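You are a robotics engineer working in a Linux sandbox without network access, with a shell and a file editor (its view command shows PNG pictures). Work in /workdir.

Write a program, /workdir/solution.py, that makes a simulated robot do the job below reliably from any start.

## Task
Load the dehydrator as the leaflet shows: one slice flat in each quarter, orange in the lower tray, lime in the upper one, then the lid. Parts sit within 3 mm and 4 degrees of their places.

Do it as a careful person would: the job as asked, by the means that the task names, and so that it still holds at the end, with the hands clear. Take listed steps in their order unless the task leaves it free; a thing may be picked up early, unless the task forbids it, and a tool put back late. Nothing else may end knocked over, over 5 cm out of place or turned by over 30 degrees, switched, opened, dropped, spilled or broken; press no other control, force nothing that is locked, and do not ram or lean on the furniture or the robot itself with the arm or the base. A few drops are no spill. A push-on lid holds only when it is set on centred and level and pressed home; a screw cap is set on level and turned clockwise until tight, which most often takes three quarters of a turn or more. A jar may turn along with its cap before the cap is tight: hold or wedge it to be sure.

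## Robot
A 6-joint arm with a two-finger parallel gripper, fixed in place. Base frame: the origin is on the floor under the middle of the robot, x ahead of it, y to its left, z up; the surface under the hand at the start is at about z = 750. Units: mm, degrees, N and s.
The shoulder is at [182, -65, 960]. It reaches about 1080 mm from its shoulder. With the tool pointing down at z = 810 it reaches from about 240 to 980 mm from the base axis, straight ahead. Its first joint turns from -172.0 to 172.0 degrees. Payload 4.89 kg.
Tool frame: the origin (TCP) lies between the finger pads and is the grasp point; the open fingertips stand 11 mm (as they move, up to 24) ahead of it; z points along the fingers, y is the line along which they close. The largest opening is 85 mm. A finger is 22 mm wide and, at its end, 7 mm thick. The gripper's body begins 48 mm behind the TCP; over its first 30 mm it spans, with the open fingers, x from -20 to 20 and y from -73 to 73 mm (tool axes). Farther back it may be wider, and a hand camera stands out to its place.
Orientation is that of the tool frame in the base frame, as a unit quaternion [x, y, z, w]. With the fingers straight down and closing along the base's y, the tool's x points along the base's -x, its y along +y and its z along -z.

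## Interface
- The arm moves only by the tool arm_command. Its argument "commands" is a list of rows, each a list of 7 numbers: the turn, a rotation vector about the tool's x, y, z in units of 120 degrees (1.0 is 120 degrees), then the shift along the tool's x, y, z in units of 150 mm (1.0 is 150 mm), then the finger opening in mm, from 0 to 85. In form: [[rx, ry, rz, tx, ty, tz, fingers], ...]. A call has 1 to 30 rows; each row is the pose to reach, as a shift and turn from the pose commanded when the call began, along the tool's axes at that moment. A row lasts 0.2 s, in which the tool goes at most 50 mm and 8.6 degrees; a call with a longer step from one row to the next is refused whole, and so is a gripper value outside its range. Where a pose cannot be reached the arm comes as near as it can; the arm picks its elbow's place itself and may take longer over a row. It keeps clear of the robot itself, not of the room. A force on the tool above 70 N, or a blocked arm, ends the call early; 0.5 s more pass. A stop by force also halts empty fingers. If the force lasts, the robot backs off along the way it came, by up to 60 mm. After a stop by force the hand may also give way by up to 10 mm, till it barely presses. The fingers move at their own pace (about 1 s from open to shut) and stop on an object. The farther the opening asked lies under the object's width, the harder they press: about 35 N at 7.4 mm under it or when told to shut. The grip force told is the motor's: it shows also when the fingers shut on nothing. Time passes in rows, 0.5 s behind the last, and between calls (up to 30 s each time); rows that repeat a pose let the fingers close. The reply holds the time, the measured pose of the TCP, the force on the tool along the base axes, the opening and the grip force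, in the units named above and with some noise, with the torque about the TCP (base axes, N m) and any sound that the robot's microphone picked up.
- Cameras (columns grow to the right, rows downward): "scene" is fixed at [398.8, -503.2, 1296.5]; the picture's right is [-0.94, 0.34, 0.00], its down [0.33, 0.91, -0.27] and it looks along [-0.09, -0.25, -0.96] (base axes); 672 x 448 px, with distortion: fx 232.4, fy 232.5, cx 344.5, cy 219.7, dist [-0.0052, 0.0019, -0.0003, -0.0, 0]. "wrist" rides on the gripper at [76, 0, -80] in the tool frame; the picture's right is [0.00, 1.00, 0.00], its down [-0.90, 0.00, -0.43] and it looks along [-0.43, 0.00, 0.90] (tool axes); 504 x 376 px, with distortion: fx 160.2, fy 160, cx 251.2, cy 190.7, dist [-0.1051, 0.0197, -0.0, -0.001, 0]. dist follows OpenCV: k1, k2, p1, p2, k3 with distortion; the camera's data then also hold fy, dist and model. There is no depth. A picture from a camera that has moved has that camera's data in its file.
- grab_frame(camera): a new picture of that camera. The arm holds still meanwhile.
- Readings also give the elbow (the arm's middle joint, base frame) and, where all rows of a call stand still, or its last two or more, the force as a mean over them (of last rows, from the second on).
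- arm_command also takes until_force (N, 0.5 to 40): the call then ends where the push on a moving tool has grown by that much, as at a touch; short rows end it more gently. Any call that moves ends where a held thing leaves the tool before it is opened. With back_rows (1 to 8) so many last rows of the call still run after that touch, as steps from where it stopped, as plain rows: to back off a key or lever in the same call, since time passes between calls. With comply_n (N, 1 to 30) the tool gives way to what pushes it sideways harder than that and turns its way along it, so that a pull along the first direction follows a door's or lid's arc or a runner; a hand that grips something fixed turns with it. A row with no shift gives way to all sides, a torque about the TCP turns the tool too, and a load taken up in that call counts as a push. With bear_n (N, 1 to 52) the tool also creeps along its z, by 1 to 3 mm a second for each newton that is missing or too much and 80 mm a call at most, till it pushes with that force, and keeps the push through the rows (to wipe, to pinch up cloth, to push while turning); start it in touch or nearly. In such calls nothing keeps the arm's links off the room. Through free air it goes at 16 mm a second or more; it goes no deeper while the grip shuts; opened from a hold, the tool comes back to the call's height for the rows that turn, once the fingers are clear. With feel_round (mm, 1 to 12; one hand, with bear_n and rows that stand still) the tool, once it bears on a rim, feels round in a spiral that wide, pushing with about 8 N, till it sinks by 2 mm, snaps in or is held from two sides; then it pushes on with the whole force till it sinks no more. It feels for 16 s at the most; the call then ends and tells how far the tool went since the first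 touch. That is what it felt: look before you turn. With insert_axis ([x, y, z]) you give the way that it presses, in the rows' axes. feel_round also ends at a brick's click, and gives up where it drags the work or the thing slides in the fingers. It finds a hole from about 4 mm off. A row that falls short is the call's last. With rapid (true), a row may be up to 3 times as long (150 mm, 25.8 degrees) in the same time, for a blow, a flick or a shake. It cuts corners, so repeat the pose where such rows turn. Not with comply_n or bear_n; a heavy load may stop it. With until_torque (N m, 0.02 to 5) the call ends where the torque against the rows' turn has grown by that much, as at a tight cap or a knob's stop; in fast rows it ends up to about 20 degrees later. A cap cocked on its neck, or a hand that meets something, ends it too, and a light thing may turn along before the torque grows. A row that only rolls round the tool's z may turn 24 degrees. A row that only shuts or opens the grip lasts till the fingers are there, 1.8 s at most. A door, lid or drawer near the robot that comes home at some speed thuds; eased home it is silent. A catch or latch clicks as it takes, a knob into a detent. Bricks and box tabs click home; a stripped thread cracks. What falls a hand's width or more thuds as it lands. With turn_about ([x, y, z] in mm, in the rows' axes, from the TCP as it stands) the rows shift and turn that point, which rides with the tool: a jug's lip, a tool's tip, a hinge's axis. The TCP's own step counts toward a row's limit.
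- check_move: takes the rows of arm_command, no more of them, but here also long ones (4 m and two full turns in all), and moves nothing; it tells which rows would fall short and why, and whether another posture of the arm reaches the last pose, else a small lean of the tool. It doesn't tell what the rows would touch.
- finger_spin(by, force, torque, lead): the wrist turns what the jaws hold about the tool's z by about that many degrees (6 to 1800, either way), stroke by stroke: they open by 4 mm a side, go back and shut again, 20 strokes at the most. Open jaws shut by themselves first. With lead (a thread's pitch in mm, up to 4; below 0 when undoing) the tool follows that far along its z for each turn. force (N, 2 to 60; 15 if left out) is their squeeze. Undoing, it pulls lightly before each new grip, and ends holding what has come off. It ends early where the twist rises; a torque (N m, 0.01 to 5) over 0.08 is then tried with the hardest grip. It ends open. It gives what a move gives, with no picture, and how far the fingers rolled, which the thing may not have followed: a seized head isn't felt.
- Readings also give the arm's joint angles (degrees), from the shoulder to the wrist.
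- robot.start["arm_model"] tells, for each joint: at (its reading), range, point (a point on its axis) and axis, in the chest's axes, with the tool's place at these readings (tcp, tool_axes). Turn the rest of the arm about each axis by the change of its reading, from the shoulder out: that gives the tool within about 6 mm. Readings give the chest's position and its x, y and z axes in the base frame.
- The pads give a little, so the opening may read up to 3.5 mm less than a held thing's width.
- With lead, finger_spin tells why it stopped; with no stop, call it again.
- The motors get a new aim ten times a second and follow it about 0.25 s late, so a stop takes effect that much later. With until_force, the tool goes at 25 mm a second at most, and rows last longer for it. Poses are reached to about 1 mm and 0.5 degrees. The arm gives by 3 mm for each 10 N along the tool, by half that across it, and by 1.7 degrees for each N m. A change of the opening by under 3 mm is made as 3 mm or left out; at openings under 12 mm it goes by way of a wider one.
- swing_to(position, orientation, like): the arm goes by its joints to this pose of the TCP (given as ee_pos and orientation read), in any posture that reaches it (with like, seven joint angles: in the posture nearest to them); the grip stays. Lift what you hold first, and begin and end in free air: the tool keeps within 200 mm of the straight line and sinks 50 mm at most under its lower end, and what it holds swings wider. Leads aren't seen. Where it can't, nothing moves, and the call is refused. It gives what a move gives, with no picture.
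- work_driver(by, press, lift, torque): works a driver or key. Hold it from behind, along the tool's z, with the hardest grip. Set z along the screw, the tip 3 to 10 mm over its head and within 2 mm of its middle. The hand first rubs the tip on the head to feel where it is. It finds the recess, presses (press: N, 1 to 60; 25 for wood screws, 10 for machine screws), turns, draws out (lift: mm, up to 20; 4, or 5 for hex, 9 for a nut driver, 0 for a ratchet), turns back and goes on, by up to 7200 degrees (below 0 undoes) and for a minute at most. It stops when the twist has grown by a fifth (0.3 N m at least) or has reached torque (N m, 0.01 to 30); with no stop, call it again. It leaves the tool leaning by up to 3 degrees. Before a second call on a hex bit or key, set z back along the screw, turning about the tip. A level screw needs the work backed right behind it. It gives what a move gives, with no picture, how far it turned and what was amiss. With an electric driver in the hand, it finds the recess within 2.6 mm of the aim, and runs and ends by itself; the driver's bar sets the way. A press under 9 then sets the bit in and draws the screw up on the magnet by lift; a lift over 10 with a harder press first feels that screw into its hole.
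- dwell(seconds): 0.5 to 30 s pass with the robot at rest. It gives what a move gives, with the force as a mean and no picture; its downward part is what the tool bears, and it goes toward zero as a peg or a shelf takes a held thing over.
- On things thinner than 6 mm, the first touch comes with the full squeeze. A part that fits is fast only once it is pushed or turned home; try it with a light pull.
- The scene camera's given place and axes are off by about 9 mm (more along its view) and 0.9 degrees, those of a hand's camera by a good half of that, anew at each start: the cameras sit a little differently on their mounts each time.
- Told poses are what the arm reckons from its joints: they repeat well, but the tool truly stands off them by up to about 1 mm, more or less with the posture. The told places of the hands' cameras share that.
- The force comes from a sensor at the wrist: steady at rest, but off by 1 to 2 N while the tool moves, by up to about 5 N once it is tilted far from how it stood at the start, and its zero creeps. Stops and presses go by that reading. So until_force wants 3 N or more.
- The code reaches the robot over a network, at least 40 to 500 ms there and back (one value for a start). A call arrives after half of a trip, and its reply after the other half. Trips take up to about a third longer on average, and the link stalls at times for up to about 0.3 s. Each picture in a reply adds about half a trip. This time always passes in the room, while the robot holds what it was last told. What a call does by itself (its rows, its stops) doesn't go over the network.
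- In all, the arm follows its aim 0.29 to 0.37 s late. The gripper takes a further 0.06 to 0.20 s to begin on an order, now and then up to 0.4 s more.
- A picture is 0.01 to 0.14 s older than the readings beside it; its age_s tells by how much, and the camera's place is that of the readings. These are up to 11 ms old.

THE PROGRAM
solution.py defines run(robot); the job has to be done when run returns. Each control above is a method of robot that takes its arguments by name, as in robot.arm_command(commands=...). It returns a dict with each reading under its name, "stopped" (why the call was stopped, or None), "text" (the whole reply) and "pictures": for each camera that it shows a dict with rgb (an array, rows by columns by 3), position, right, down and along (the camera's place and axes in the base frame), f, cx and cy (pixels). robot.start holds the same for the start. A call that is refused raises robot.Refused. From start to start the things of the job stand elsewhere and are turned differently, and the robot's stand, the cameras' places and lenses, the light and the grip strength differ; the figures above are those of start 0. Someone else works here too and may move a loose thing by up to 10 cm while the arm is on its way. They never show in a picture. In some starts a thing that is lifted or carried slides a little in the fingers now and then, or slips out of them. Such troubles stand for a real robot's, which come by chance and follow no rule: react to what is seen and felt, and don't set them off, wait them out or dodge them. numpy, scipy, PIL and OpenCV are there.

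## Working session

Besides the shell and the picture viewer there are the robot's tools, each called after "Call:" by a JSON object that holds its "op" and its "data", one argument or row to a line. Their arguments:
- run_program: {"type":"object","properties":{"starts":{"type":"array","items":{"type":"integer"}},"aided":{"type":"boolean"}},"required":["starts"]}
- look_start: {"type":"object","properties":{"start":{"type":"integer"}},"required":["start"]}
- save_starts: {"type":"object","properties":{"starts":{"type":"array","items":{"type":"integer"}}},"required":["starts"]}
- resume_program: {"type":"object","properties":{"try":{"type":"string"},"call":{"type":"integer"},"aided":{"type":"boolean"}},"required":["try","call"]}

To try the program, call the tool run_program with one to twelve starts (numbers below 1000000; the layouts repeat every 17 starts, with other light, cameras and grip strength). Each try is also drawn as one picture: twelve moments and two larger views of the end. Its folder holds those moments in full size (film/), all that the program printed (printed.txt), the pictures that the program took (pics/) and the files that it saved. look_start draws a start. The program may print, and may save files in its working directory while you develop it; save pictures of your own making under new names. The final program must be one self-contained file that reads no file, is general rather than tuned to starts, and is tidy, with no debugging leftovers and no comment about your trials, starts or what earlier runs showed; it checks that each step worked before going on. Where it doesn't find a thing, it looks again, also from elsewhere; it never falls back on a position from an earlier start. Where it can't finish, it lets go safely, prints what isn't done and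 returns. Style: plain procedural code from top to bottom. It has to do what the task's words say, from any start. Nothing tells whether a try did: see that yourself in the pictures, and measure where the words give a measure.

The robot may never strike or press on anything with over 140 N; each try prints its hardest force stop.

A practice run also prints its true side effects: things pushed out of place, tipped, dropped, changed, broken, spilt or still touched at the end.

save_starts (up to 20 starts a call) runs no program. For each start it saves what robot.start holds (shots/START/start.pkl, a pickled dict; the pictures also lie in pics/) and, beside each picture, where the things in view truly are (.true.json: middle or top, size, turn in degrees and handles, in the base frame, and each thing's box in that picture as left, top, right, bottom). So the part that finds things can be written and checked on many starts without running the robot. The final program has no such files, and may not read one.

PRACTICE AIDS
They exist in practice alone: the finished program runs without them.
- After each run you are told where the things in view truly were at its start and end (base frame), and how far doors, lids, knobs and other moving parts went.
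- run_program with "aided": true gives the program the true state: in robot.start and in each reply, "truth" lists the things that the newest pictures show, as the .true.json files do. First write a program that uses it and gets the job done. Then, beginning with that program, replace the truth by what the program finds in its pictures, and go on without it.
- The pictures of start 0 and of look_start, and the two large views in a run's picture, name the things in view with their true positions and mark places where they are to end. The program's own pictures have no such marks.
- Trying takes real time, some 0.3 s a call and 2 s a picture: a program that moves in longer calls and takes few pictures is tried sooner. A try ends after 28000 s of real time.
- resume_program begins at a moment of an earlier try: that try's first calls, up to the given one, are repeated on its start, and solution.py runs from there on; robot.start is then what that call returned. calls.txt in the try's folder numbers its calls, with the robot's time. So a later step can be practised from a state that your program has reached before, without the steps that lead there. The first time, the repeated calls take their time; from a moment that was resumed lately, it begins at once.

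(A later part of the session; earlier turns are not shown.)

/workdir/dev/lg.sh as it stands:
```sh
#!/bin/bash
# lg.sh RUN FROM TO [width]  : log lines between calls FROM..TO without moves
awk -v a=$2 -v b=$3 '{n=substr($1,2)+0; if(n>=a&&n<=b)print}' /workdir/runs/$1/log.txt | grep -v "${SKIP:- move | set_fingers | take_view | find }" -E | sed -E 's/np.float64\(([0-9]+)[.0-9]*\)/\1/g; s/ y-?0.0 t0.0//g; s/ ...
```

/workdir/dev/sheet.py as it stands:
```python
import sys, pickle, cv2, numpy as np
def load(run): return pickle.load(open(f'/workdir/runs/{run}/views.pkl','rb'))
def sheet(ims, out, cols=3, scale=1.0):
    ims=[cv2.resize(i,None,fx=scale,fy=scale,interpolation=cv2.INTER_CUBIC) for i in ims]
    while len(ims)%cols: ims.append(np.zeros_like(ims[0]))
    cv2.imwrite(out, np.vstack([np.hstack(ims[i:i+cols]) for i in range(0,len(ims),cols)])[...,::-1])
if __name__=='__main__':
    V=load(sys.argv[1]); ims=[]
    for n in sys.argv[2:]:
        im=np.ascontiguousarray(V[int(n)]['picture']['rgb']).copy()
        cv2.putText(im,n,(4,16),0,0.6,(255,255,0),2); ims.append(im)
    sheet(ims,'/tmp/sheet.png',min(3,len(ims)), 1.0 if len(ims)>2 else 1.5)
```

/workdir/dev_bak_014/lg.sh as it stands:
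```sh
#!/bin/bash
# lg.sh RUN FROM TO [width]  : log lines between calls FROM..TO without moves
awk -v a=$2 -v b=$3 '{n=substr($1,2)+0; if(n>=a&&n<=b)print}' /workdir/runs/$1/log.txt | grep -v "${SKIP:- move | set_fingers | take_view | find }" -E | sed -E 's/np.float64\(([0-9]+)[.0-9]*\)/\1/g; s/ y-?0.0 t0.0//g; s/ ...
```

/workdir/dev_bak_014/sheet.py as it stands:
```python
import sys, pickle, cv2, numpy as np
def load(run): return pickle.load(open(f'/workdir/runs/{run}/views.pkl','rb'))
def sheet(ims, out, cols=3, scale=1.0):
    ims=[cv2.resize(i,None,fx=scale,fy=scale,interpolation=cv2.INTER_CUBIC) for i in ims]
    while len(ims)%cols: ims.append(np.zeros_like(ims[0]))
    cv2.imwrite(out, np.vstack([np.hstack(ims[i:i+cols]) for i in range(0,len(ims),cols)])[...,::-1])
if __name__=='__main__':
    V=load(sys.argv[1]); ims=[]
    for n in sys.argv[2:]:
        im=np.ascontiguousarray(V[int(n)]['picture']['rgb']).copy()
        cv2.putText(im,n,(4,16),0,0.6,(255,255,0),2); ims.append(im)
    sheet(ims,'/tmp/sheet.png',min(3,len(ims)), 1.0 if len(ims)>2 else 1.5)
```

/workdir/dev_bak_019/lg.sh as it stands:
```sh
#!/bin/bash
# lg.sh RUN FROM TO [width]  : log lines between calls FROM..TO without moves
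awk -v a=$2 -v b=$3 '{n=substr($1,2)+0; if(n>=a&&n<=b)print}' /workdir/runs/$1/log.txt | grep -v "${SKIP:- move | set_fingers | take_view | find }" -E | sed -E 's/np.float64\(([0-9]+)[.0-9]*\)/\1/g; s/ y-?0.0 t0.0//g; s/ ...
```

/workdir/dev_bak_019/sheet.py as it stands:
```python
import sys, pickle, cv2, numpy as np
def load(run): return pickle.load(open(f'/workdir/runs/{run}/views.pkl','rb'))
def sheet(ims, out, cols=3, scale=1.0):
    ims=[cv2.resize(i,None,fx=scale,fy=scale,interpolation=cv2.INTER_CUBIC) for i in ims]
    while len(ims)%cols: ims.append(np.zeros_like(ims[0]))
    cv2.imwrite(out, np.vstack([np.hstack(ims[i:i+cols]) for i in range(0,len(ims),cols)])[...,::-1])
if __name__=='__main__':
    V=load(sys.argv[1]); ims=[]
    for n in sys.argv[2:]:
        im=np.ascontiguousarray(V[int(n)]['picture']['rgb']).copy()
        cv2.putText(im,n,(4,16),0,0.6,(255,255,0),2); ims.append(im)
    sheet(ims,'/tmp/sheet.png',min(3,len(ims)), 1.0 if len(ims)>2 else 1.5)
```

Call:
{"op": "run_program", "data": {
  "starts": [50,51,52,53,54,55,56,57],
  "aided": true
}}

```text
start 50: the program ran to its end; ended at 619 s after 378 calls; force stops 0; side effects: none; picture: runs/023_start50/film.png
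truly, at the start (base frame, mm): dehydrator base middle [479.0, -762.0, 781.0], turned -175.0 degrees; drying tray middle [718.0, -740.0, 765.0], turned -2.0 degrees; orange slice middle [712.0, -578.0, 767.0], turned 178.0 degrees; orange slice middle [647.0, -576.0, 767.0], turned -142.0 degrees; orange slice middle [582.0, -574.0, 767.0], turned -102.0 degrees; orange slice middle [517.0, -572.0, 767.0], turned -62.0 degrees; drying tray middle [283.0, -771.0, 765.0], turned -172.0 degrees; lime slice middle [378.0, -586.0, 767.0], turned -174.0 degrees; lime slice middle [313.0, -592.0, 767.0], turned -134.0 degrees; lime slice middle [248.0, -599.0, 767.0], turned -94.0 degrees; lime slice middle [184.0, -605.0, 767.0], turned -54.0 degrees; dehydrator lid middle [42.0, -842.0, 765.0], turned -64.0 degrees
truly, at the end (base frame, mm): dehydrator base middle [479.0, -762.0, 781.0], turned -175.0 degrees; drying tray middle [479.0, -763.0, 847.0], turned 5.0 degrees; drying tray middle [479.0, -763.0, 822.0], turned -175.0 degrees; dehydrator lid middle [479.0, -763.0, 872.0], turned -85.0 degrees; draining rack middle [281.0, -596.0, 757.0], turned -174.0 degrees; leaflet middle [481.0, -991.0, 883.0], turned -179.0 degrees; draining rack middle [615.0, -575.0, 757.0], turned 178.0 degrees
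At the orange slices: the orange was dropped on purpose.
At the orange slices: the orange was dropped on purpose.
At the orange slices: the orange was dropped on purpose.
At the orange slices: the fingers met something on their way to the orange.
At the orange slices: the orange did not come to rest at its place.
The dehydrator is loaded.

start 51: the program ran to its end; ended at 345 s after 204 calls; force stops 0; side effects: none; picture: runs/023_start51/film.png
truly, at the start (base frame, mm): dehydrator base middle [416.0, -730.0, 781.0], turned -174.0 degrees; drying tray middle [629.0, -726.0, 765.0], turned 177.0 degrees; orange slice middle [707.0, -533.0, 767.0], turned -172.0 degrees; orange slice middle [643.0, -543.0, 767.0], turned -132.0 degrees; orange slice middle [578.0, -552.0, 767.0], turned -92.0 degrees; orange slice middle [514.0, -562.0, 767.0], turned -52.0 degrees; drying tray middle [221.0, -712.0, 765.0], turned -179.0 degrees; lime slice middle [418.0, -543.0, 767.0], turned -173.0 degrees; lime slice middle [353.0, -551.0, 767.0], turned -133.0 degrees; lime slice middle [289.0, -559.0, 767.0], turned -93.0 degrees; lime slice middle [224.0, -566.0, 767.0], turned -53.0 degrees; dehydrator lid middle [12.0, -720.0, 765.0], turned -145.0 degrees
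truly, at the end (base frame, mm): dehydrator base middle [416.0, -730.0, 781.0], turned -174.0 degrees; drying tray middle [416.0, -731.0, 822.0], turned -174.0 degrees; orange slice middle [551.0, -652.0, 753.0], turned -173.0 degrees; orange slice middle [460.0, -768.0, 817.0], turned -88.0 degrees; orange slice middle [453.0, -686.0, 817.0], turned -111.0 degrees; orange slice middle [379.0, -776.0, 817.0], turned -62.0 degrees; drying tray middle [221.0, -712.0, 765.0], turned -179.0 degrees; lime slice middle [418.0, -543.0, 767.0], turned -173.0 degrees; lime slice middle [353.0, -551.0, 767.0], turned -133.0 degrees; lime slice middle [289.0, -559.0, 767.0], turned -93.0 degrees; lime slice middle [224.0, -566.0, 767.0], turned -53.0 degrees; dehydrator lid middle [12.0, -720.0, 765.0], turned -145.0 degrees; draining rack middle [611.0, -548.0, 757.0], turned -172.0 degrees; draining rack middle [321.0, -555.0, 757.0], turned -173.0 degrees; leaflet middle [386.0, -940.0, 883.0], turned 179.0 degrees
At the orange slices: the orange was dropped on purpose.
At the orange slices: the orange was dropped on purpose.
At the orange slices: the orange slipped out of the fingers.
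At the orange slices: the fingers cannot get at the orange.
At the orange slices: the fingers cannot get at the orange.
At the orange slices: the fingers cannot get at the orange.
At the orange slices: the fingers cannot get at the orange.
At the orange slices: the fingers cannot get at the orange.
Not done: the orange slices, the upper tray, the lime slices, the lid

start 52: the program ran to its end; ended at 526 s after 367 calls; force stops 0; side effects: none; picture: runs/023_start52/film.png
truly, at the start (base frame, mm): dehydrator base middle [415.0, -719.0, 781.0], turned 174.0 degrees; drying tray middle [640.0, -704.0, 765.0], turned -171.0 degrees; orange slice middle [686.0, -535.0, 767.0], turned 176.0 degrees; orange slice middle [622.0, -531.0, 767.0], turned -144.0 degrees; orange slice middle [557.0, -527.0, 767.0], turned -104.0 degrees; orange slice middle [492.0, -523.0, 767.0], turned -64.0 degrees; drying tray middle [209.0, -694.0, 765.0], turned -180.0 degrees; lime slice middle [382.0, -568.0, 767.0], turned 177.0 degrees; lime slice middle [317.0, -565.0, 767.0], turned -143.0 degrees; lime slice middle [252.0, -562.0, 767.0], turned -103.0 degrees; lime slice middle [187.0, -558.0, 767.0], turned -63.0 degrees; dehydrator lid middle [4.0, -657.0, 765.0], turned 111.0 degrees; draining rack middle [285.0, -563.0, 757.0], turned 177.0 degrees
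truly, at the end (base frame, mm): dehydrator base middle [415.0, -719.0, 781.0], turned 174.0 degrees; drying tray middle [414.0, -720.0, 822.0], turned 174.0 degrees; drying tray middle [414.0, -721.0, 847.0], turned 174.0 degrees; dehydrator lid middle [415.0, -720.0, 872.0], turned 84.0 degrees; draining rack middle [285.0, -563.0, 757.0], turned 177.0 degrees; leaflet middle [370.0, -934.0, 883.0], turned 178.0 degrees; draining rack middle [589.0, -529.0, 757.0], turned 177.0 degrees
At the orange slices: the orange slipped out of the fingers.
At the orange slices: the orange was dropped on purpose.
At the orange slices: the orange was dropped on purpose.
At the lime slices: the lime was dropped on purpose.
The dehydrator is loaded.

start 53: the program ran to its end; ended at 626 s after 381 calls; force stops 0; side effects: none; picture: runs/023_start53/film.png
truly, at the start (base frame, mm): dehydrator base middle [424.0, -723.0, 781.0], turned 2.0 degrees; drying tray middle [658.0, -698.0, 765.0], turned -174.0 degrees; orange slice middle [651.0, -542.0, 767.0], turned 175.0 degrees; orange slice middle [587.0, -536.0, 767.0], turned -145.0 degrees; orange slice middle [522.0, -530.0, 767.0], turned -105.0 degrees; orange slice middle [457.0, -524.0, 767.0], turned -65.0 degrees; drying tray middle [212.0, -721.0, 765.0], turned 173.0 degrees; lime slice middle [328.0, -582.0, 767.0], turned 176.0 degrees; lime slice middle [263.0, -577.0, 767.0], turned -144.0 degrees; lime slice middle [198.0, -572.0, 767.0], turned -104.0 degrees; lime slice middle [134.0, -567.0, 767.0], turned -64.0 degrees; dehydrator lid middle [-36.0, -612.0, 765.0], turned -71.0 degrees; tea towel middle [-511.0, -561.0, 911.0], its own corners [[-745.0, -896.0, 911.0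], [-282.0, -892.0, 912.0], [-274.0, -230.0, 911.0], [-737.0, -235.0, 911.0]], 100% lying open
truly, at the end (base frame, mm): dehydrator base middle [424.0, -723.0, 781.0], turned 2.0 degrees; drying tray middle [424.0, -722.0, 822.0], turned -178.0 degrees; drying tray middle [424.0, -722.0, 847.0], turned -178.0 degrees; dehydrator lid middle [424.0, -723.0, 872.0], turned -88.0 degrees; leaflet middle [449.0, -941.0, 883.0], turned -177.0 degrees; draining rack middle [231.0, -575.0, 757.0], turned 176.0 degrees; draining rack middle [554.0, -533.0, 757.0], turned 175.0 degrees
At the orange slices: the orange slipped out of the fingers.
At the orange slices: the orange was dropped on purpose.
At the orange slices: the orange was dropped on purpose.
At the orange slices: the orange was dropped on purpose.
At the lid: the lid is no longer where it was.
The dehydrator is loaded.

start 54: the program ran to its end; ended at 540 s after 330 calls; force stops 0; side effects: none; picture: runs/023_start54/film.png
truly, at the start (base frame, mm): dehydrator base middle [435.0, -732.0, 781.0], turned 176.0 degrees; drying tray middle [678.0, -705.0, 765.0], turned 98.0 degrees; orange slice middle [651.0, -546.0, 767.0], turned 179.0 degrees; orange slice middle [586.0, -545.0, 767.0], turned -141.0 degrees; orange slice middle [521.0, -544.0, 767.0], turned -101.0 degrees; orange slice middle [456.0, -543.0, 767.0], turned -61.0 degrees; drying tray middle [219.0, -720.0, 765.0], turned 172.0 degrees; lime slice middle [354.0, -566.0, 767.0], turned -178.0 degrees; lime slice middle [289.0, -569.0, 767.0], turned -138.0 degrees; lime slice middle [224.0, -571.0, 767.0], turned -98.0 degrees; lime slice middle [159.0, -573.0, 767.0], turned -58.0 degrees; dehydrator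 lid middle [-2.0, -708.0, 765.0], turned -36.0 degrees; draining rack middle [257.0, -570.0, 757.0], turned -178.0 degrees
truly, at the end (base frame, mm): dehydrator base middle [435.0, -732.0, 781.0], turned 176.0 degrees; drying tray middle [435.0, -733.0, 822.0], turned 86.0 degrees; drying tray middle [435.0, -733.0, 847.0], turned 176.0 degrees; dehydrator lid middle [435.0, -733.0, 872.0], turned -5.0 degrees; leaflet middle [417.0, -945.0, 883.0], turned 180.0 degrees; draining rack middle [256.0, -570.0, 757.0], turned -178.0 degrees; draining rack middle [553.0, -545.0, 757.0], turned 179.0 degrees
At the orange slices: the orange was dropped on purpose.
At the lime slices: the lime was dropped on purpose.
At the lime slices: the lime was dropped on purpose.
The dehydrator is loaded.

start 55: the program ran to its end; ended at 620 s after 417 calls; force stops 0; side effects: none; picture: runs/023_start55/film.png
truly, at the start (base frame, mm): dehydrator base middle [407.0, -724.0, 781.0], turned -179.0 degrees; drying tray middle [609.0, -744.0, 765.0], turned 178.0 degrees; orange slice middle [718.0, -572.0, 767.0], turned -180.0 degrees; orange slice middle [653.0, -572.0, 767.0], turned -140.0 degrees; orange slice middle [588.0, -572.0, 767.0], turned -100.0 degrees; orange slice middle [523.0, -572.0, 767.0], turned -60.0 degrees; drying tray middle [186.0, -724.0, 765.0], turned -175.0 degrees; lime slice middle [418.0, -585.0, 767.0], turned 169.0 degrees; lime slice middle [355.0, -572.0, 767.0], turned -151.0 degrees; lime slice middle [291.0, -560.0, 767.0], turned -111.0 degrees; lime slice middle [227.0, -547.0, 767.0], turned -71.0 degrees; dehydrator lid middle [-13.0, -744.0, 765.0], turned 93.0 degrees; draining rack middle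 [323.0, -566.0, 757.0], turned 169.0 degrees; draining rack middle [620.0, -572.0, 757.0], turned -180.0 degrees
truly, at the end (base frame, mm): dehydrator base middle [406.0, -725.0, 781.0], turned -178.0 degrees; drying tray middle [407.0, -727.0, 822.0], turned -178.0 degrees; drying tray middle [407.0, -727.0, 847.0], turned -179.0 degrees; dehydrator lid middle [407.0, -726.0, 872.0], turned 91.0 degrees; draining rack middle [323.0, -566.0, 757.0], turned 169.0 degrees; leaflet middle [441.0, -941.0, 883.0], turned -179.0 degrees; draining rack middle [620.0, -572.0, 757.0], turned -180.0 degrees
At the orange slices: the orange was dropped on purpose.
At the orange slices: the orange was dropped on purpose.
At the orange slices: the orange was dropped on purpose.
At the orange slices: the fingers met something on their way to the orange.
The dehydrator is loaded.

start 56: the program ran to its end; ended at 538 s after 329 calls; force stops 0; side effects: none; picture: runs/023_start56/film.png
truly, at the start (base frame, mm): dehydrator base middle [416.0, -728.0, 781.0], turned -179.0 degrees; drying tray middle [618.0, -723.0, 765.0], turned -178.0 degrees; orange slice middle [714.0, -539.0, 767.0], turned -174.0 degrees; orange slice middle [649.0, -546.0, 767.0], turned -134.0 degrees; orange slice middle [585.0, -552.0, 767.0], turned -94.0 degrees; orange slice middle [520.0, -559.0, 767.0], turned -54.0 degrees; drying tray middle [225.0, -720.0, 765.0], turned 180.0 degrees; lime slice middle [333.0, -586.0, 767.0], turned 170.0 degrees; lime slice middle [269.0, -575.0, 767.0], turned -150.0 degrees; lime slice middle [205.0, -564.0, 767.0], turned -110.0 degrees; lime slice middle [141.0, -553.0, 767.0], turned -70.0 degrees; dehydrator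 lid middle [-16.0, -797.0, 765.0], turned 66.0 degrees; draining rack middle [617.0, -549.0, 757.0], turned -174.0 degrees
truly, at the end (base frame, mm): dehydrator base middle [416.0, -728.0, 781.0], turned -179.0 degrees; drying tray middle [416.0, -729.0, 822.0], turned -179.0 degrees; drying tray middle [416.0, -729.0, 847.0], turned -179.0 degrees; dehydrator lid middle [417.0, -729.0, 872.0], turned 91.0 degrees; leaflet middle [395.0, -939.0, 883.0], turned 178.0 degrees; draining rack middle [237.0, -569.0, 757.0], turned 170.0 degrees; draining rack middle [617.0, -549.0, 757.0], turned -174.0 degrees
At the orange slices: the orange was dropped on purpose.
At the lime slices: the lime was dropped on purpose.
At the lime slices: the lime was dropped on purpose.
The dehydrator is loaded.

start 57: the program ran to its end; ended at 521 s after 360 calls; force stops 0; side effects: none; picture: runs/023_start57/film.png
truly, at the start (base frame, mm): dehydrator base middle [436.0, -715.0, 781.0], turned 178.0 degrees; drying tray middle [640.0, -722.0, 765.0], turned 178.0 degrees; orange slice middle [649.0, -548.0, 767.0], turned -172.0 degrees; orange slice middle [585.0, -557.0, 767.0], turned -132.0 degrees; orange slice middle [521.0, -566.0, 767.0], turned -92.0 degrees; orange slice middle [456.0, -575.0, 767.0], turned -52.0 degrees; drying tray middle [238.0, -695.0, 765.0], turned -172.0 degrees; lime slice middle [361.0, -559.0, 767.0], turned 180.0 degrees; lime slice middle [296.0, -559.0, 767.0], turned -140.0 degrees; lime slice middle [231.0, -559.0, 767.0], turned -100.0 degrees; lime slice middle [166.0, -559.0, 767.0], turned -60.0 degrees; dehydrator lid middle [5.0, -641.0, 765.0], turned 55.0 degrees; draining rack middle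 [263.0, -559.0, 757.0], turned 180.0 degrees
truly, at the end (base frame, mm): dehydrator base middle [436.0, -715.0, 781.0], turned 178.0 degrees; drying tray middle [436.0, -716.0, 822.0], turned 178.0 degrees; drying tray middle [436.0, -716.0, 847.0], turned 178.0 degrees; dehydrator lid middle [436.0, -717.0, 872.0], turned 88.0 degrees; leaflet middle [393.0, -931.0, 883.0], turned -179.0 degrees; draining rack middle [263.0, -558.0, 757.0], turned -180.0 degrees; draining rack middle [550.0, -560.0, 757.0], turned -172.0 degrees
At the orange slices: the orange was dropped on purpose.
At the lime slices: the lime was dropped on purpose.
At the lime slices: the lime was dropped on purpose.
The dehydrator is loaded.
```

```bash
cd /workdir/dev; for s in 51 52 53; do echo "== $s"; n=$(grep -n "slipped" ../runs/023_start$s/log.txt | head -1 | cut -d: -f1); sed -n "$((n-12)),$((n))p" ../runs/023_start$s/log.txt | grep -v "take_view\|find \[" | sed -E 's/np.float64\(([0-9]+)[.0-9]*\)/\1/g; s/ y-?0.0 t0.0//g' | cut -c1-190; sed -n "$n,\$p" ../runs/023_start$s/log.txt | grep -m2 TRUTH | cut -c1-200; done; grep "plan .*TROUBLE" ../runs/023_start51/log.txt | head -2 | cut -c1-200
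```

```text
== 51
[112 194s] plan [orange(579.4,-551.9,764.3)q0.98 (380.2,-775.8,814.3 y5.7 t0.0)] -> cost 8.3 pick (579.4,-551.9,783.3 y10.0 t0.0) place (380.2,-775.8,833.3 y50.7 t0.0) open 62.0 
[113 196s] move [(579.4,-551.9,879.3 y10.0 t0.0) 45.0] -> False at (579.3,-551.6,878.9 y10.3 t0.3) w62.1 F0.0
[114 198s] move [(579.4,-551.9,811.3 y10.0 t0.0)] -> False at (579.4,-551.9,810.9 y9.9 t0.1) w62.1 F0.0
[116 201s] move [(579.4,-551.9,779.8 y10.0 t0.0) 4.0] -> False at (579.2,-552.0,779.6 y9.9 t0.1) w62.1 F0.1 feel
[117 202s] move [(579.4,-551.9,783.3 y10.0 t0.0)] -> False at (579.1,-551.9,783.8 y9.9 t0.2) w62.1 F0.1
[118 203s] set_fingers [47.0] -> None 
[119 205s] move [(579.2,-551.9,795.9 y9.9 t0.3) 4.0] -> False at (579.3,-551.9,796.4 y9.9 t0.3) w48.9 F4.7
[119 205s] pick [orange(579.4,-551.9,764.3)q0.98 cost 8.3 pick (579.4,-551.9,783.3 y10.0 t0.0) place (380.2,-775.8,833.3 y50.7 t0.0) open 62.0] -> None 
[120 207s] move [(579.3,-551.9,879.4 y9.9 t0.3) 25.0] -> False at (579.5,-552.0,878.8 y9.9 t0.3) w48.9 F5.3
[121 208s] STOPPED stopped in row 5: the held thing left the tool; the commanded pose is now the measured one
[122 210s] move [(380.1,-776.0,879.3 y50.7 t0.0) 25.0] TROUBLE the orange slipped out of the fingers
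[127 217s] TRUTH [('orange', 535, -605, 763, -82, 24)]
[141 240s] TRUTH [('orange', 551, -652, 753, -173, 0), ('orange', 536, -604, 757, -83, 8), ('orange', 380, -776, 861, -61, 0)]
== 52
[72 120s] plan [orange(622.3,-531.5,763.6)q0.90 (369.9,-756.7,813.6 y83.6 t0.0)] -> cost 11.7 pick (622.3,-531.5,782.5 y10.0 t0.0) place (369.9,-756.7,832.5 y38.6 t0.0) open 62.0 
[73 122s] move [(622.3,-531.5,878.6 y10.0 t0.0) 45.0] -> False at (622.8,-531.1,877.2 y10.0 t0.5) w62.3 F0.1
[74 124s] move [(622.3,-531.5,810.5 y10.0 t0.0)] -> False at (622.4,-531.2,811.3 y10.1 t0.2) w62.3 F0.1
[76 126s] move [(622.3,-531.5,779.0 y10.0 t0.0) 4.0] -> False at (622.2,-532.4,779.2 y10.1 t0.2) w62.3 F0.1 feel
[77 127s] move [(622.3,-531.5,782.7 y10.0 t0.0)] -> False at (622.4,-531.6,782.2 y10.1 t0.3) w62.3 F0.1
[78 129s] set_fingers [47.0] -> None 
[79 130s] move [(622.5,-531.6,794.2 y10.1 t0.3) 4.0] -> False at (622.3,-531.4,794.4 y10.1 t0.3) w48.6 F4.0
[79 130s] pick [orange(622.3,-531.5,763.6)q0.90 cost 11.7 pick (622.3,-531.5,782.5 y10.0 t0.0) place (369.9,-756.7,832.5 y38.6 t0.0) open 62.0] -> None 
[80 132s] move [(622.3,-531.4,878.6 y10.1 t0.3) 25.0] -> False at (621.8,-530.7,879.0 y10.1 t0.4) w48.6 F4.3
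[81 133s] STOPPED stopped in row 1: the held thing left the tool; the commanded pose is now the measured one
[81 133s] SOUND ['heard: thud']
[82 134s] move [(370.1,-756.8,878.6 y38.6 t0.0) 25.0] TROUBLE the orange slipped out of the fingers
[87 140s] TRUTH [('orange', 621, -534, 767, -144, 0)]
[107 169s] TRUTH [('orange', 703, -525, 767, -180, 0)]
== 53
[50 96s] plan [orange(650.7,-541.6,763.7)q0.91 (465.3,-761.0,813.7 y1.8 t0.0)] -> cost 7.2 pick (650.7,-541.6,782.6 y10.0 t0.0) place (465.3,-761.0,832.6 y46.8 t0.0) open 62.0 
[51 98s] move [(650.7,-541.6,878.7 y10.0 t0.0) 45.0] -> False at (651.5,-541.2,878.0 y10.1 t0.3) w62.4 F0.0
[52 100s] move [(650.7,-541.6,810.6 y10.0 t0.0)] -> False at (650.2,-541.8,810.5 y10.1 t0.3) w62.4 F0.0
[54 103s] move [(650.7,-541.6,779.1 y10.0 t0.0) 4.0] -> False at (651.3,-542.3,778.9 y10.1 t0.3) w62.4 F0.1 feel
[55 104s] move [(650.7,-541.6,782.6 y10.0 t0.0)] -> False at (650.2,-540.9,783.1 y9.6 t0.3) w62.4 F0.0
[56 106s] set_fingers [47.0] -> None 
[57 107s] move [(650.2,-541.0,795.4 y9.6 t0.4) 4.0] -> False at (650.4,-541.1,794.9 y9.6 t0.4) w48.6 F7.7
[57 107s] pick [orange(650.7,-541.6,763.7)q0.91 cost 7.2 pick (650.7,-541.6,782.6 y10.0 t0.0) place (465.3,-761.0,832.6 y46.8 t0.0) open 62.0] -> None 
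[58 109s] move [(650.4,-541.1,878.7 y9.6 t0.4) 25.0] -> False at (650.2,-540.7,878.6 y9.6 t0.4) w48.6 F7.5
[59 112s] STOPPED stopped in row 10: the held thing left the tool; the commanded pose is now the measured one
[59 112s] SOUND ['heard: thud']
[60 113s] move [(464.5,-760.7,878.7 y46.8 t0.0) 25.0] TROUBLE the orange slipped out of the fingers
[65 118s] TRUTH [('orange', 544, -666, 753, -151, 0)]
[79 139s] TRUTH [('orange', 464, -759, 863, -109, 0)]
[175 297s] plan [orange(551.7,-651.8,750.3 y0.0 t0.0)q1.00 (372.0,-694.2,814.3 y5.7 t0.0)] TROUBLE the fingers cannot get at the orange
[182 309s] plan [orange(552.1,-651.8,750.3 y0.0 t0.0)q1.00 (372.0,-694.1,814.3 y5.7 t0.0)] TROUBLE the fingers cannot get at the orange
```

```bash
cd /workdir/dev; SKIP=" move | set_fingers | take_view | find | follow_stack | check_stack | 15 \[| 14 \[|see_in_hand" ./lg.sh 023_start51 50 183 250
```

```text
[50 101s] second_look [orange(707.9,-532.4,765.6 y0.0 t1.3)q0.94] -> orange(707.7,-532.4,764.3)q0.96 
[50 101s] examine [orange(708.1,-532.8,764.3)q0.60] -> orange(707.7,-532.4,764.3)q0.96 
[50 101s] plan [orange(707.7,-532.4,764.3)q0.96 (461.9,-767.6,814.3 y5.7 t0.0)] -> cost 7.6 pick (707.7,-532.4,783.3 y10.0 t0.0) place (461.9,-767.6,833.3 y-39.3 t0.0) open 62.0 
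[57 112s] pick [orange(707.7,-532.4,764.3)q0.96 cost 7.6 pick (707.7,-532.4,783.3 y10.0 t0.0) place (461.9,-767.6,833.3 y-39.3 t0.0) open 62.0] -> None 
[59 116s] DROP orange (556.0,-677.3,858.4 y-0.0 t0.1)
[61 119s] fill_tray [orange] TROUBLE the orange was dropped on purpose
[64 123s] let_go [] -> None 
[66 126s] TRUTH [('orange', 550, -651, 753, -173, 0)]
[66 126s] check_slices [orange] -> [[(380.2,-775.7,814.3 y5.7 t0.0) (372.0,-694.1,814.3 y5.7 t0.0) (461.8,-767.6,814.3 y5.7 t0.0) (453.6,-686.0,814.3 y5.7 t0.0)] []] [base(417.0,-730.8,750.3 y5.5 t0.0)q0.92 tray(416.8,-731.0,807.3 y5.9 t0.0)q0.92]
[68 129s] spot [orange (644.0,-542.1,765.8 y-0.0 t0.6) 125 [764.3 750.3] 5 [0]] -> [orange(557.4,-644.3,762.0 y0.0 t0.2)q1.00 orange(516.4,-561.5,766.4 y-0.0 t0.7)q0.98 orange(580.0,-551.9,766.0 y0.0 t1.1)q0.92 orange(643.8,-542.3,765.9 y0.0 t1.9)q0.
[70 131s] second_look [orange(643.8,-542.3,765.9 y0.0 t1.9)q0.92] -> orange(643.6,-542.3,764.3)q0.96 
[70 131s] examine [orange(644.0,-542.1,765.8 y-0.0 t0.6)q0.90] -> orange(643.6,-542.3,764.3)q0.96 
[70 131s] plan [orange(643.6,-542.3,764.3)q0.96 (461.8,-767.6,814.3 y5.7 t0.0)] -> cost 8.1 pick (643.6,-542.3,783.3 y10.0 t0.0) place (461.8,-767.6,833.3 y-39.3 t0.0) open 62.0 
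[77 143s] pick [orange(643.6,-542.3,764.3)q0.96 cost 8.1 pick (643.6,-542.3,783.3 y10.0 t0.0) place (461.8,-767.6,833.3 y-39.3 t0.0) open 62.0] -> None 
[79 146s] DROP orange (642.6,-556.5,850.5 y0.0 t0.3)
[81 149s] fill_tray [orange] TROUBLE the orange was dropped on purpose
[84 153s] let_go [] -> None 
[86 156s] TRUTH [('orange', 639, -546, 767, -130, 0)]
[86 156s] check_slices [orange] -> [[(380.2,-775.8,814.3 y5.7 t0.0) (372.0,-694.2,814.3 y5.7 t0.0) (461.8,-767.6,814.3 y5.7 t0.0) (453.6,-686.0,814.3 y5.7 t0.0)] []] [base(417.0,-730.8,750.3 y5.5 t0.0)q0.92 tray(416.8,-731.0,807.3 y5.9 t0.0)q0.92]
[88 158s] spot [orange (642.5,-556.4,750.3) 125 [764.3 750.3] 5 [0]] -> [orange(557.3,-644.9,762.1 y-0.0 t0.1)q1.00 orange(640.9,-545.1,766.0 y0.0 t3.2)q0.96 orange(580.0,-551.8,765.8 y-0.0 t0.7)q0.96 orange(516.3,-561.4,766.1 y-0.0 t0.8)q0.96] 
[90 160s] second_look [orange(640.9,-545.1,766.0 y0.0 t3.2)q0.96] -> orange(640.5,-545.0,764.3)q0.95 
[90 160s] examine [orange(642.5,-556.4,750.3)q1.00] -> orange(640.5,-545.0,764.3)q0.95 
[90 160s] plan [orange(640.5,-545.0,764.3)q0.95 (461.8,-767.6,814.3 y5.7 t0.0)] -> cost 8.2 pick (640.5,-545.0,783.3 y10.0 t0.0) place (461.8,-767.6,833.3 y50.7 t0.0) open 62.0 
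[97 172s] pick [orange(640.5,-545.0,764.3)q0.95 cost 8.2 pick (640.5,-545.0,783.3 y10.0 t0.0) place (461.8,-767.6,833.3 y50.7 t0.0) open 62.0] -> None 
[100 177s] TRUTH [('orange', 462, -768, 863, -88, 0)]
[104 183s] TRUTH [('orange', 460, -767, 817, -88, 0)]
[105 186s] put_slice [(461.8,-767.6,814.3 y5.7 t0.0) (461.8,-767.6,833.3 y50.7 t0.0)] -> None 
[108 189s] check_slices [orange] -> [[(380.2,-775.8,814.3 y5.7 t0.0) (372.0,-694.2,814.3 y5.7 t0.0) (453.6,-686.0,814.3 y5.7 t0.0)] []] [base(417.0,-730.8,750.3 y5.5 t0.0)q0.92 tray(416.9,-731.0,807.3 y5.9 t0.0)q0.92]
[110 191s] spot [orange (580.0,-551.8,765.8 y-0.0 t0.7) 125 [764.3 750.3] 5 [0]] -> [orange(515.8,-561.4,766.1 y0.0 t1.8)q1.00 orange(553.3,-644.0,762.2 y0.0 t0.8)q1.00 orange(579.4,-551.8,765.8 y0.0 t2.2)q0.96] 
[112 194s] second_look [orange(579.4,-551.8,765.8 y0.0 t2.2)q0.96] -> orange(579.4,-551.9,764.3)q0.98 
[112 194s] examine [orange(580.0,-551.8,765.8 y-0.0 t0.7)q0.96] -> orange(579.4,-551.9,764.3)q0.98 
[112 194s] plan [orange(579.4,-551.9,764.3)q0.98 (380.2,-775.8,814.3 y5.7 t0.0)] -> cost 8.3 pick (579.4,-551.9,783.3 y10.0 t0.0) place (380.2,-775.8,833.3 y50.7 t0.0) open 62.0 
[119 205s] pick [orange(579.4,-551.9,764.3)q0.98 cost 8.3 pick (579.4,-551.9,783.3 y10.0 t0.0) place (380.2,-775.8,833.3 y50.7 t0.0) open 62.0] -> None 
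[121 208s] STOPPED stopped in row 5: the held thing left the tool; the commanded pose is now the measured one
[122 210s] put_slice [(380.2,-775.8,814.3 y5.7 t0.0) (380.2,-775.8,833.3 y50.7 t0.0)] TROUBLE the orange slipped out of the fingers
[122 210s] fill_tray [orange] TROUBLE the orange slipped out of the fingers
[125 214s] let_go [] -> None 
[127 217s] TRUTH [('orange', 535, -605, 763, -82, 24)]
[127 217s] check_slices [orange] -> [[(380.1,-775.8,814.3 y5.7 t0.0) (371.9,-694.2,814.3 y5.7 t0.0) (453.5,-686.0,814.3 y5.7 t0.0)] []] [base(417.0,-730.8,750.3 y5.5 t0.0)q0.92 tray(416.6,-731.1,807.3 y5.9 t0.0)q0.92]
[129 219s] spot [orange (515.8,-561.4,766.1 y0.0 t1.8) 125 [764.3 750.3] 5 [0]] -> [orange(515.4,-561.5,766.0 y0.0 t2.9)q1.00 orange(409.3,-542.7,747.0 y-0.0 t1.1)q1.00 orange(550.2,-645.3,762.0 y0.0 t0.6)q0.96 orange(536.7,-604.7,765.7 y0.5 t12.2)q0
[131 222s] second_look [orange(515.4,-561.5,766.0 y0.0 t2.9)q1.00] -> orange(515.2,-561.5,764.3)q0.99 
[131 222s] examine [orange(515.8,-561.4,766.1 y0.0 t1.8)q1.00] -> orange(515.2,-561.5,764.3)q0.99 
[131 222s] plan [orange(515.2,-561.5,764.3)q0.99 (380.1,-775.8,814.3 y5.7 t0.0)] -> cost 16.4 pick (515.2,-561.5,783.3 y-30.0 t0.0) place (380.1,-775.8,833.3 y-39.3 t0.0) open 62.0 
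[138 236s] pick [orange(515.2,-561.5,764.3)q0.99 cost 16.4 pick (515.2,-561.5,783.3 y-30.0 t0.0) place (380.1,-775.8,833.3 y-39.3 t0.0) open 62.0] -> None 
[141 240s] TRUTH [('orange', 551, -652, 753, -173, 0), ('orange', 536, -604, 757, -83, 8), ('orange', 380, -776, 861, -61, 0)]
[145 247s] TRUTH [('orange', 460, -768, 817, -88, 0), ('orange', 379, -776, 817, -62, 0)]
[146 249s] put_slice [(380.1,-775.8,814.3 y5.7 t0.0) (380.1,-775.8,833.3 y-39.3 t0.0)] -> None 
[149 253s] check_slices [orange] -> [[(372.1,-694.2,814.3 y5.7 t0.0) (453.7,-686.1,814.3 y5.7 t0.0)] []] [base(417.0,-730.8,750.3 y5.5 t0.0)q0.92 tray(416.9,-731.1,807.3 y5.9 t0.0)q0.92]
[151 255s] spot [orange (536.7,-604.7,765.7 y0.5 t12.2) 125 [764.3 750.3] 5 [0]] -> [orange(536.9,-603.6,753.3 y0.0 t5.3)q1.00 orange(407.2,-537.2,747.7 y0.0 t0.8)q1.00 orange(552.0,-649.0,761.3 y0.0 t0.7)q0.96] 
[153 257s] second_look [orange(536.9,-603.6,753.3 y0.0 t5.3)q1.00] -> orange(537.1,-603.3,753.9 y-0.3 t7.6)q0.96 
[153 257s] examine [orange(536.7,-604.7,765.7 y0.5 t12.2)q0.60] -> orange(537.1,-603.3,753.9 y-0.3 t7.6)q0.96 
[153 257s] plan [orange(537.1,-603.3,753.9 y-0.3 t7.6)q0.96 (453.7,-686.1,814.3 y5.7 t0.0)] -> cost 35.9 pick (537.6,-605.8,772.7 y79.5 t7.6) place (453.7,-686.1,833.3 y50.7 t0.0) open 62.0 
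[160 275s] pick [orange(537.1,-603.3,753.9 y-0.3 t7.6)q0.96 cost 35.9 pick (537.6,-605.8,772.7 y79.5 t7.6) place (453.7,-686.1,833.3 y50.7 t0.0) open 62.0] -> None 
[163 278s] TRUTH [('orange', 454, -687, 860, -111, 3)]
[163 278s] spot [tray (416.9,-731.1,807.3 y5.9 t0.0) 110 [807.3] 1] -> [tray(416.3,-730.8,807.3 y5.8 t0.0)q0.69] 
[167 285s] TRUTH [('orange', 453, -686, 817, -111, 0)]
[167 285s] spot [tray (416.9,-731.1,807.3 y5.9 t0.0) 110 [807.3] 1] -> [] 
[168 288s] put_slice [(453.7,-686.1,814.3 y5.7 t0.0) (453.7,-686.1,833.3 y50.7 t0.0)] -> None 
[171 291s] check_slices [orange] -> [[(372.0,-694.2,814.3 y5.7 t0.0)] []] [base(417.0,-730.8,750.3 y5.5 t0.0)q0.92 tray(416.7,-731.0,807.3 y5.9 t0.0)q0.92]
[173 294s] spot [orange (552.0,-649.0,761.3 y0.0 t0.7) 125 [764.3 750.3] 5 [0]] -> [orange(552.1,-650.7,761.7 y0.0 t2.7)q1.00] 
[175 297s] second_look [orange(552.1,-650.7,761.7 y0.0 t2.7)q1.00] -> orange(551.7,-651.8,750.3)q1.00 
[175 297s] examine [orange(552.0,-649.0,761.3 y0.0 t0.7)q0.96] -> orange(551.7,-651.8,750.3)q1.00 
[175 297s] plan [orange(551.7,-651.8,750.3)q1.00 (372.0,-694.2,814.3 y5.7 t0.0)] TROUBLE the fingers cannot get at the orange
[175 297s] fill_tray [orange] TROUBLE the fingers cannot get at the orange
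[176 301s] let_go [] -> None 
[178 303s] check_slices [orange] -> [[(372.0,-694.1,814.3 y5.7 t0.0)] []] [base(417.0,-730.8,750.3 y5.5 t0.0)q0.92 tray(416.8,-730.8,807.3 y5.9 t0.0)q0.92]
[180 306s] spot [orange (551.7,-651.8,750.3) 125 [764.3 750.3] 5 [0]] -> [orange(552.4,-650.8,761.5 y-0.0 t2.1)q1.00] 
[182 309s] second_look [orange(552.4,-650.8,761.5 y-0.0 t2.1)q1.00] -> orange(552.1,-651.8,750.3)q1.00 
[182 309s] examine [orange(551.7,-651.8,750.3)q1.00] -> orange(552.1,-651.8,750.3)q1.00 
[182 309s] plan [orange(552.1,-651.8,750.3)q1.00 (372.0,-694.1,814.3 y5.7 t0.0)] TROUBLE the fingers cannot get at the orange
[182 309s] fill_tray [orange] TROUBLE the fingers cannot get at the orange
[183 312s] let_go [] -> None 
```

```bash
cd /workdir/dev; for s in 50 55; do echo "== $s"; for n in $(grep -n "fill_tray.*\(met something\|come to rest\)" ../runs/023_start$s/log.txt | cut -d: -f1); do sed -n "$((n-22)),$((n))p" ../runs/023_start$s/log.txt | grep -E "TRUTH|second_look|plan|feel|TROUBLE|see_in" | sed -E 's/np.float64\(([0-9]+)[.0-9]*\)/\1/g; s/ y-?0.0 t0.0//g' | cut -c1-200; echo --; done; done; grep -E "TRUTH.*'base'|STOPPED" ../runs/023_start55/log.txt | cut -c1-200; python3 ev.py 023
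```

```text
== 50
[155 244s] second_look [orange(604.0,-658.1,760.9 y0.0 t2.8)q1.00] -> orange(603.6,-658.2,750.0)q0.99 
[155 244s] plan [orange(603.6,-658.2,750.0)q0.99 (515.1,-719.1,814.0 y5.1 t0.0)] -> cost 58.9 pick (603.9,-657.8,770.2 y60.0 t8.0) place (515.5,-718.7,834.2 y50.1 t8.0) open 62.0 
[158 252s] TRUTH [('tray', 719, -740, 765, -2, 0)]
[159 254s] move [(603.9,-657.8,766.7 y60.0 t8.0) 4.0] -> True at (604.1,-658.8,793.0 y60.0 t7.9) w62.3 F0.6 feel
[159 254s] pick [orange(603.6,-658.2,750.0)q0.99 cost 58.9 pick (603.9,-657.8,770.2 y60.0 t8.0) place (515.5,-718.7,834.2 y50.1 t8.0) open 62.0] TROUBLE the fingers met something on their way to the o
[159 254s] fill_tray [orange] TROUBLE the fingers met something on their way to the orange
--
[166 262s] second_look [orange(604.3,-657.5,761.1 y0.0 t8.1)q1.00] -> orange(603.7,-658.0,750.0)q1.00 
[166 262s] plan [orange(603.7,-658.0,750.0)q1.00 (515.3,-718.9,814.0 y5.1 t0.0)] -> cost 69.8 pick (604.1,-657.7,770.2 y40.0 t8.0) place (515.6,-718.4,834.2 y50.1 t8.0) open 62.0 
[170 273s] move [(604.1,-657.7,766.7 y40.0 t8.0) 4.0] -> True at (605.2,-657.4,769.8 y40.1 t7.8) w62.3 F0.6 feel
[176 280s] TRUTH [('orange', 516, -718, 860, -4, 180)]
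[176 280s] see_in_hand [view46] -> None orange(515.2,-718.9,857.1 y10.1 t1.9) in hand [ 2.3 -0.4 22.8]
[178 284s] move [(516.1,-718.6,826.9 y50.1 t8.0) 3.0] -> True at (515.8,-719.0,858.7 y50.2 t8.1) w49.3 F4.8 feel
[178 284s] put_slice [(515.3,-718.9,814.0 y5.1 t0.0) (515.6,-718.4,834.2 y50.1 t8.0)] TROUBLE the orange did not come to rest at its place
[178 284s] fill_tray [orange] TROUBLE the orange did not come to rest at its place
--
== 55
[256 387s] second_look [orange(447.8,-691.8,816.5 y0.0 t3.4)q0.77] -> orange(447.6,-691.7,815.0)q0.80 
[256 387s] plan [orange(447.6,-691.7,815.0)q0.80 (448.0,-684.7,815.0 y1.5 t0.0)] -> cost 50.6 pick (444.0,-688.2,833.9 y-45.0 t0.0) place (444.5,-688.3,833.9 y46.5 t0.0) open 56.0 
[260 403s] move [(444.0,-688.2,831.9 y-45.0 t0.0) 4.0] -> True at (444.2,-688.6,846.3 y-45.0 t0.3) w56.0 F0.5 feel
[260 403s] pick [orange(447.6,-691.7,815.0)q0.80 cost 50.6 pick (444.0,-688.2,833.9 y-45.0 t0.0) place (444.5,-688.3,833.9 y46.5 t0.0) open 56.0] TROUBLE the fingers met something on their way to the 
[260 403s] fill_tray [orange] TROUBLE the fingers met something on their way to the orange
--
[2 10s] TRUTH [('base', 407, -724, 781, -179, 0), ('tray', 609, -744, 765, 178, 0), ('orange', 718, -572, 767, -180, 0), ('orange', 653, -572, 767, -140, 0), ('orange', 588, -572, 767, -100, 0), ('ora
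[178 272s] TRUTH [('base', 406, -725, 781, -178, 0), ('tray', 406, -727, 822, -178, 0), ('orange', 450, -772, 817, 136, 0), ('orange', 368, -773, 817, -94, 0), ('orange', 446, -692, 817, -53, 0), ('or
023_start50 8 slices vs base max 1.7 vs tray max 1.6 z [817, 842] parts [(0.1, 822, 0), (0.1, 847, 0), (0.1, 872, 0)]
023_start51 3 slices vs base max 1.3 vs tray max 1.2 z [817] parts [(0.1, 822, 0)]
023_start52 8 slices vs base max 1.4 vs tray max 1.8 z [817, 842] parts [(0.9, 822, 0), (1.3, 847, 0), (0.1, 872, 0)]
023_start53 8 slices vs base max 1.6 vs tray max 1.6 z [817, 842] parts [(0.0, 822, 0), (0.0, 847, 0), (1.0, 872, 0)]
023_start54 8 slices vs base max 1.1 vs tray max 1.1 z [817, 842] parts [(0.1, 822, 0), (0.1, 847, 0), (0.1, 872, -1)]
023_start55 8 slices vs base max 1.6 vs tray max 2.8 z [817, 842] parts [(1.4, 822, 0), (1.4, 847, -1), (1.0, 872, -1)]
023_start56 8 slices vs base max 1.7 vs tray max 1.7 z [817, 842] parts [(0.0, 822, 0), (0.0, 847, 0), (1.0, 872, 0)]
023_start57 8 slices vs base max 2.2 vs tray max 2.2 z [817, 842] parts [(0.0, 822, 0), (0.0, 847, 0), (1.0, 872, 0)]
```

```bash
cd /workdir/dev; grep -m2 "survey" ../runs/023_start50/log.txt | sed -E 's/ y-?0.0 t0.0//g' | cut -c1-600; SKIP="take_view|find " ./lg.sh 023_start50 176 200 170 | grep -E "move|plan|put_slice|see_in" | head -30; python3 sheet.py 023_start50 46 47; grep -c . /dev/null; for f in ../runs/02[023]_start*/log.txt ../runs/01[45]_start*/log.txt; do grep " survey " $f | sed -n 2p | python3 -c "
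import sys,re
l=sys.stdin.read(); print(*[len(re.findall(k+r'\(',l)) for k in ('tray','lid','orange','lime')],sep='',end=' ')"; done
```

```text
[2 11s] survey [0] -> [tray(281.6,-762.1,750.0 y6.7 t0.0)q0.81 tray(721.6,-734.1,750.0 y86.7 t0.0)q0.76 base(479.6,-754.1,750.0 y6.7 t0.0)q0.55 orange(517.6,-562.1,764.0)q0.64 orange(583.6,-564.1,764.0)q0.61 orange(649.6,-566.1,764.0)q0.60 orange(715.6,-568.1,764.0)q0.54 lime(375.6,-576.1,764.0)q0.70 lime(311.6,-584.1,764.0)q0.48] 
[23 51s] survey [0] -> [tray(281.4,-770.6,750.0 y6.7 t0.0)q0.90 orange(515.4,-572.6,764.0)q0.65 orange(579.4,-574.6,764.0)q0.60 orange(645.4,-576.6,764.0)q0.60 orange(709.4,-578.6,764.0)q0.57 lime(311.4,-592.6,764.0)q0.72 lime(375.4,-584.6,764.0)q0.70] 
[176 280s] see_in_hand [view46] -> None orange(515.2,-718.9,857.1 y10.1 t1.9) in hand [ 2.3 -0.4 22.8]
[177 282s] move [(516.1,-718.6,866.9 y50.1 t8.0) 10.0] -> False at (515.9,-718.1,866.3 y50.1 t8.2) w49.3 F4.7
[178 284s] move [(516.1,-718.6,826.9 y50.1 t8.0) 3.0] -> True at (515.8,-719.0,858.7 y50.2 t8.1) w49.3 F4.8 feel
[178 284s] put_slice [(515.3,-718.9,814.0 y5.1 t0.0) (515.6,-718.4,834.2 y50.1 t8.0)] TROUBLE the orange did not come to rest at its place
[179 285s] move [(515.8,-719.0,880.3 y50.2 t8.1) 25.0] -> False at (515.9,-718.5,880.4 y50.1 t8.2) w49.3 F5.0
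[180 287s] move [(604.2,-657.5,880.2 y40.1 t7.8) 25.0] -> False at (604.3,-657.0,880.8 y40.2 t7.7) w49.3 F4.7
[182 294s] move [(604.2,-657.5,762.7 y40.1 t7.8) 4.0] -> True at (604.3,-657.9,772.7 y39.9 t7.7) w49.3 F5.8 feel
[184 298s] move [(604.3,-657.9,880.2 y39.9 t7.7) 15.0] -> False at (604.2,-657.6,880.3 y39.9 t7.7) w54.9 F0.1
[185 300s] move [(430.1,-803.2,942.0 y39.9 t0.0) 45.0] -> False at (430.6,-803.4,942.8 y40.2 t0.1) w85.0 F0.0
[187 302s] move [(471.9,-745.2,910.0 y40.2 t0.0) 45.0] -> False at (472.0,-744.6,909.9 y40.2 t0.3) w85.0 F0.0
[189 304s] move [(405.9,-812.4,904.7 y25.2 t0.0) 45.0] -> False at (405.9,-813.1,904.9 y25.2 t0.3) w85.0 F0.0
[190 304s] plan [orange(518.2,-701.2,825.5 y1.3 t29.8)q0.86 (515.3,-718.6,814.0 y5.1 t0.0)] -> cost 52.6 pick (514.6,-708.5,846.1 y-42.0 t20.9) place (511.4,-723.3,835.3 
[191 309s] move [(387.5,-670.6,904.9 y25.2 t0.3) 45.0] -> False at (387.2,-670.0,904.6 y25.3 t0.5) w62.3 F0.1
[192 312s] move [(516.0,-722.3,889.3 y-42.0 t20.9) 45.0] -> False at (516.7,-722.7,889.2 y-42.0 t21.3) w62.3 F0.1
[193 313s] move [(516.0,-722.3,870.4 y-42.0 t20.9)] -> False at (515.4,-722.3,870.8 y-42.2 t20.7) w62.3 F0.1
[195 315s] move [(514.4,-706.7,843.1 y-42.0 t20.9) 4.0] -> False at (514.9,-707.6,843.9 y-41.6 t20.9) w62.3 F0.3 feel
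[196 316s] move [(514.7,-709.1,847.2 y-42.0 t20.9)] -> False at (515.0,-708.7,846.1 y-42.2 t20.9) w62.3 F0.1
[198 320s] move [(515.2,-708.3,859.0 y-42.2 t21.0) 4.0] -> False at (515.0,-708.2,857.9 y-42.2 t20.9) w49.3 F4.8
[199 321s] move [(515.0,-708.2,890.1 y-42.2 t20.9) 25.0] -> False at (514.8,-708.4,890.3 y-42.2 t20.9) w49.3 F5.0
[200 325s] move [(510.7,-722.7,881.2 y50.1 t18.0) 25.0] -> False at (510.7,-722.6,881.0 y50.1 t17.8) w49.3 F4.7
0
2144 2144 2162 2144 2153 2114 2162 2144 2144 2134 2153 2144 1042 2144 2142 2062 2144 2153 2144 2153 2144 0000 2044 2144 2153 2144 2144 0000 2144 2144 2162 2144 2144 2153 2153 2144 2143 2062 
```

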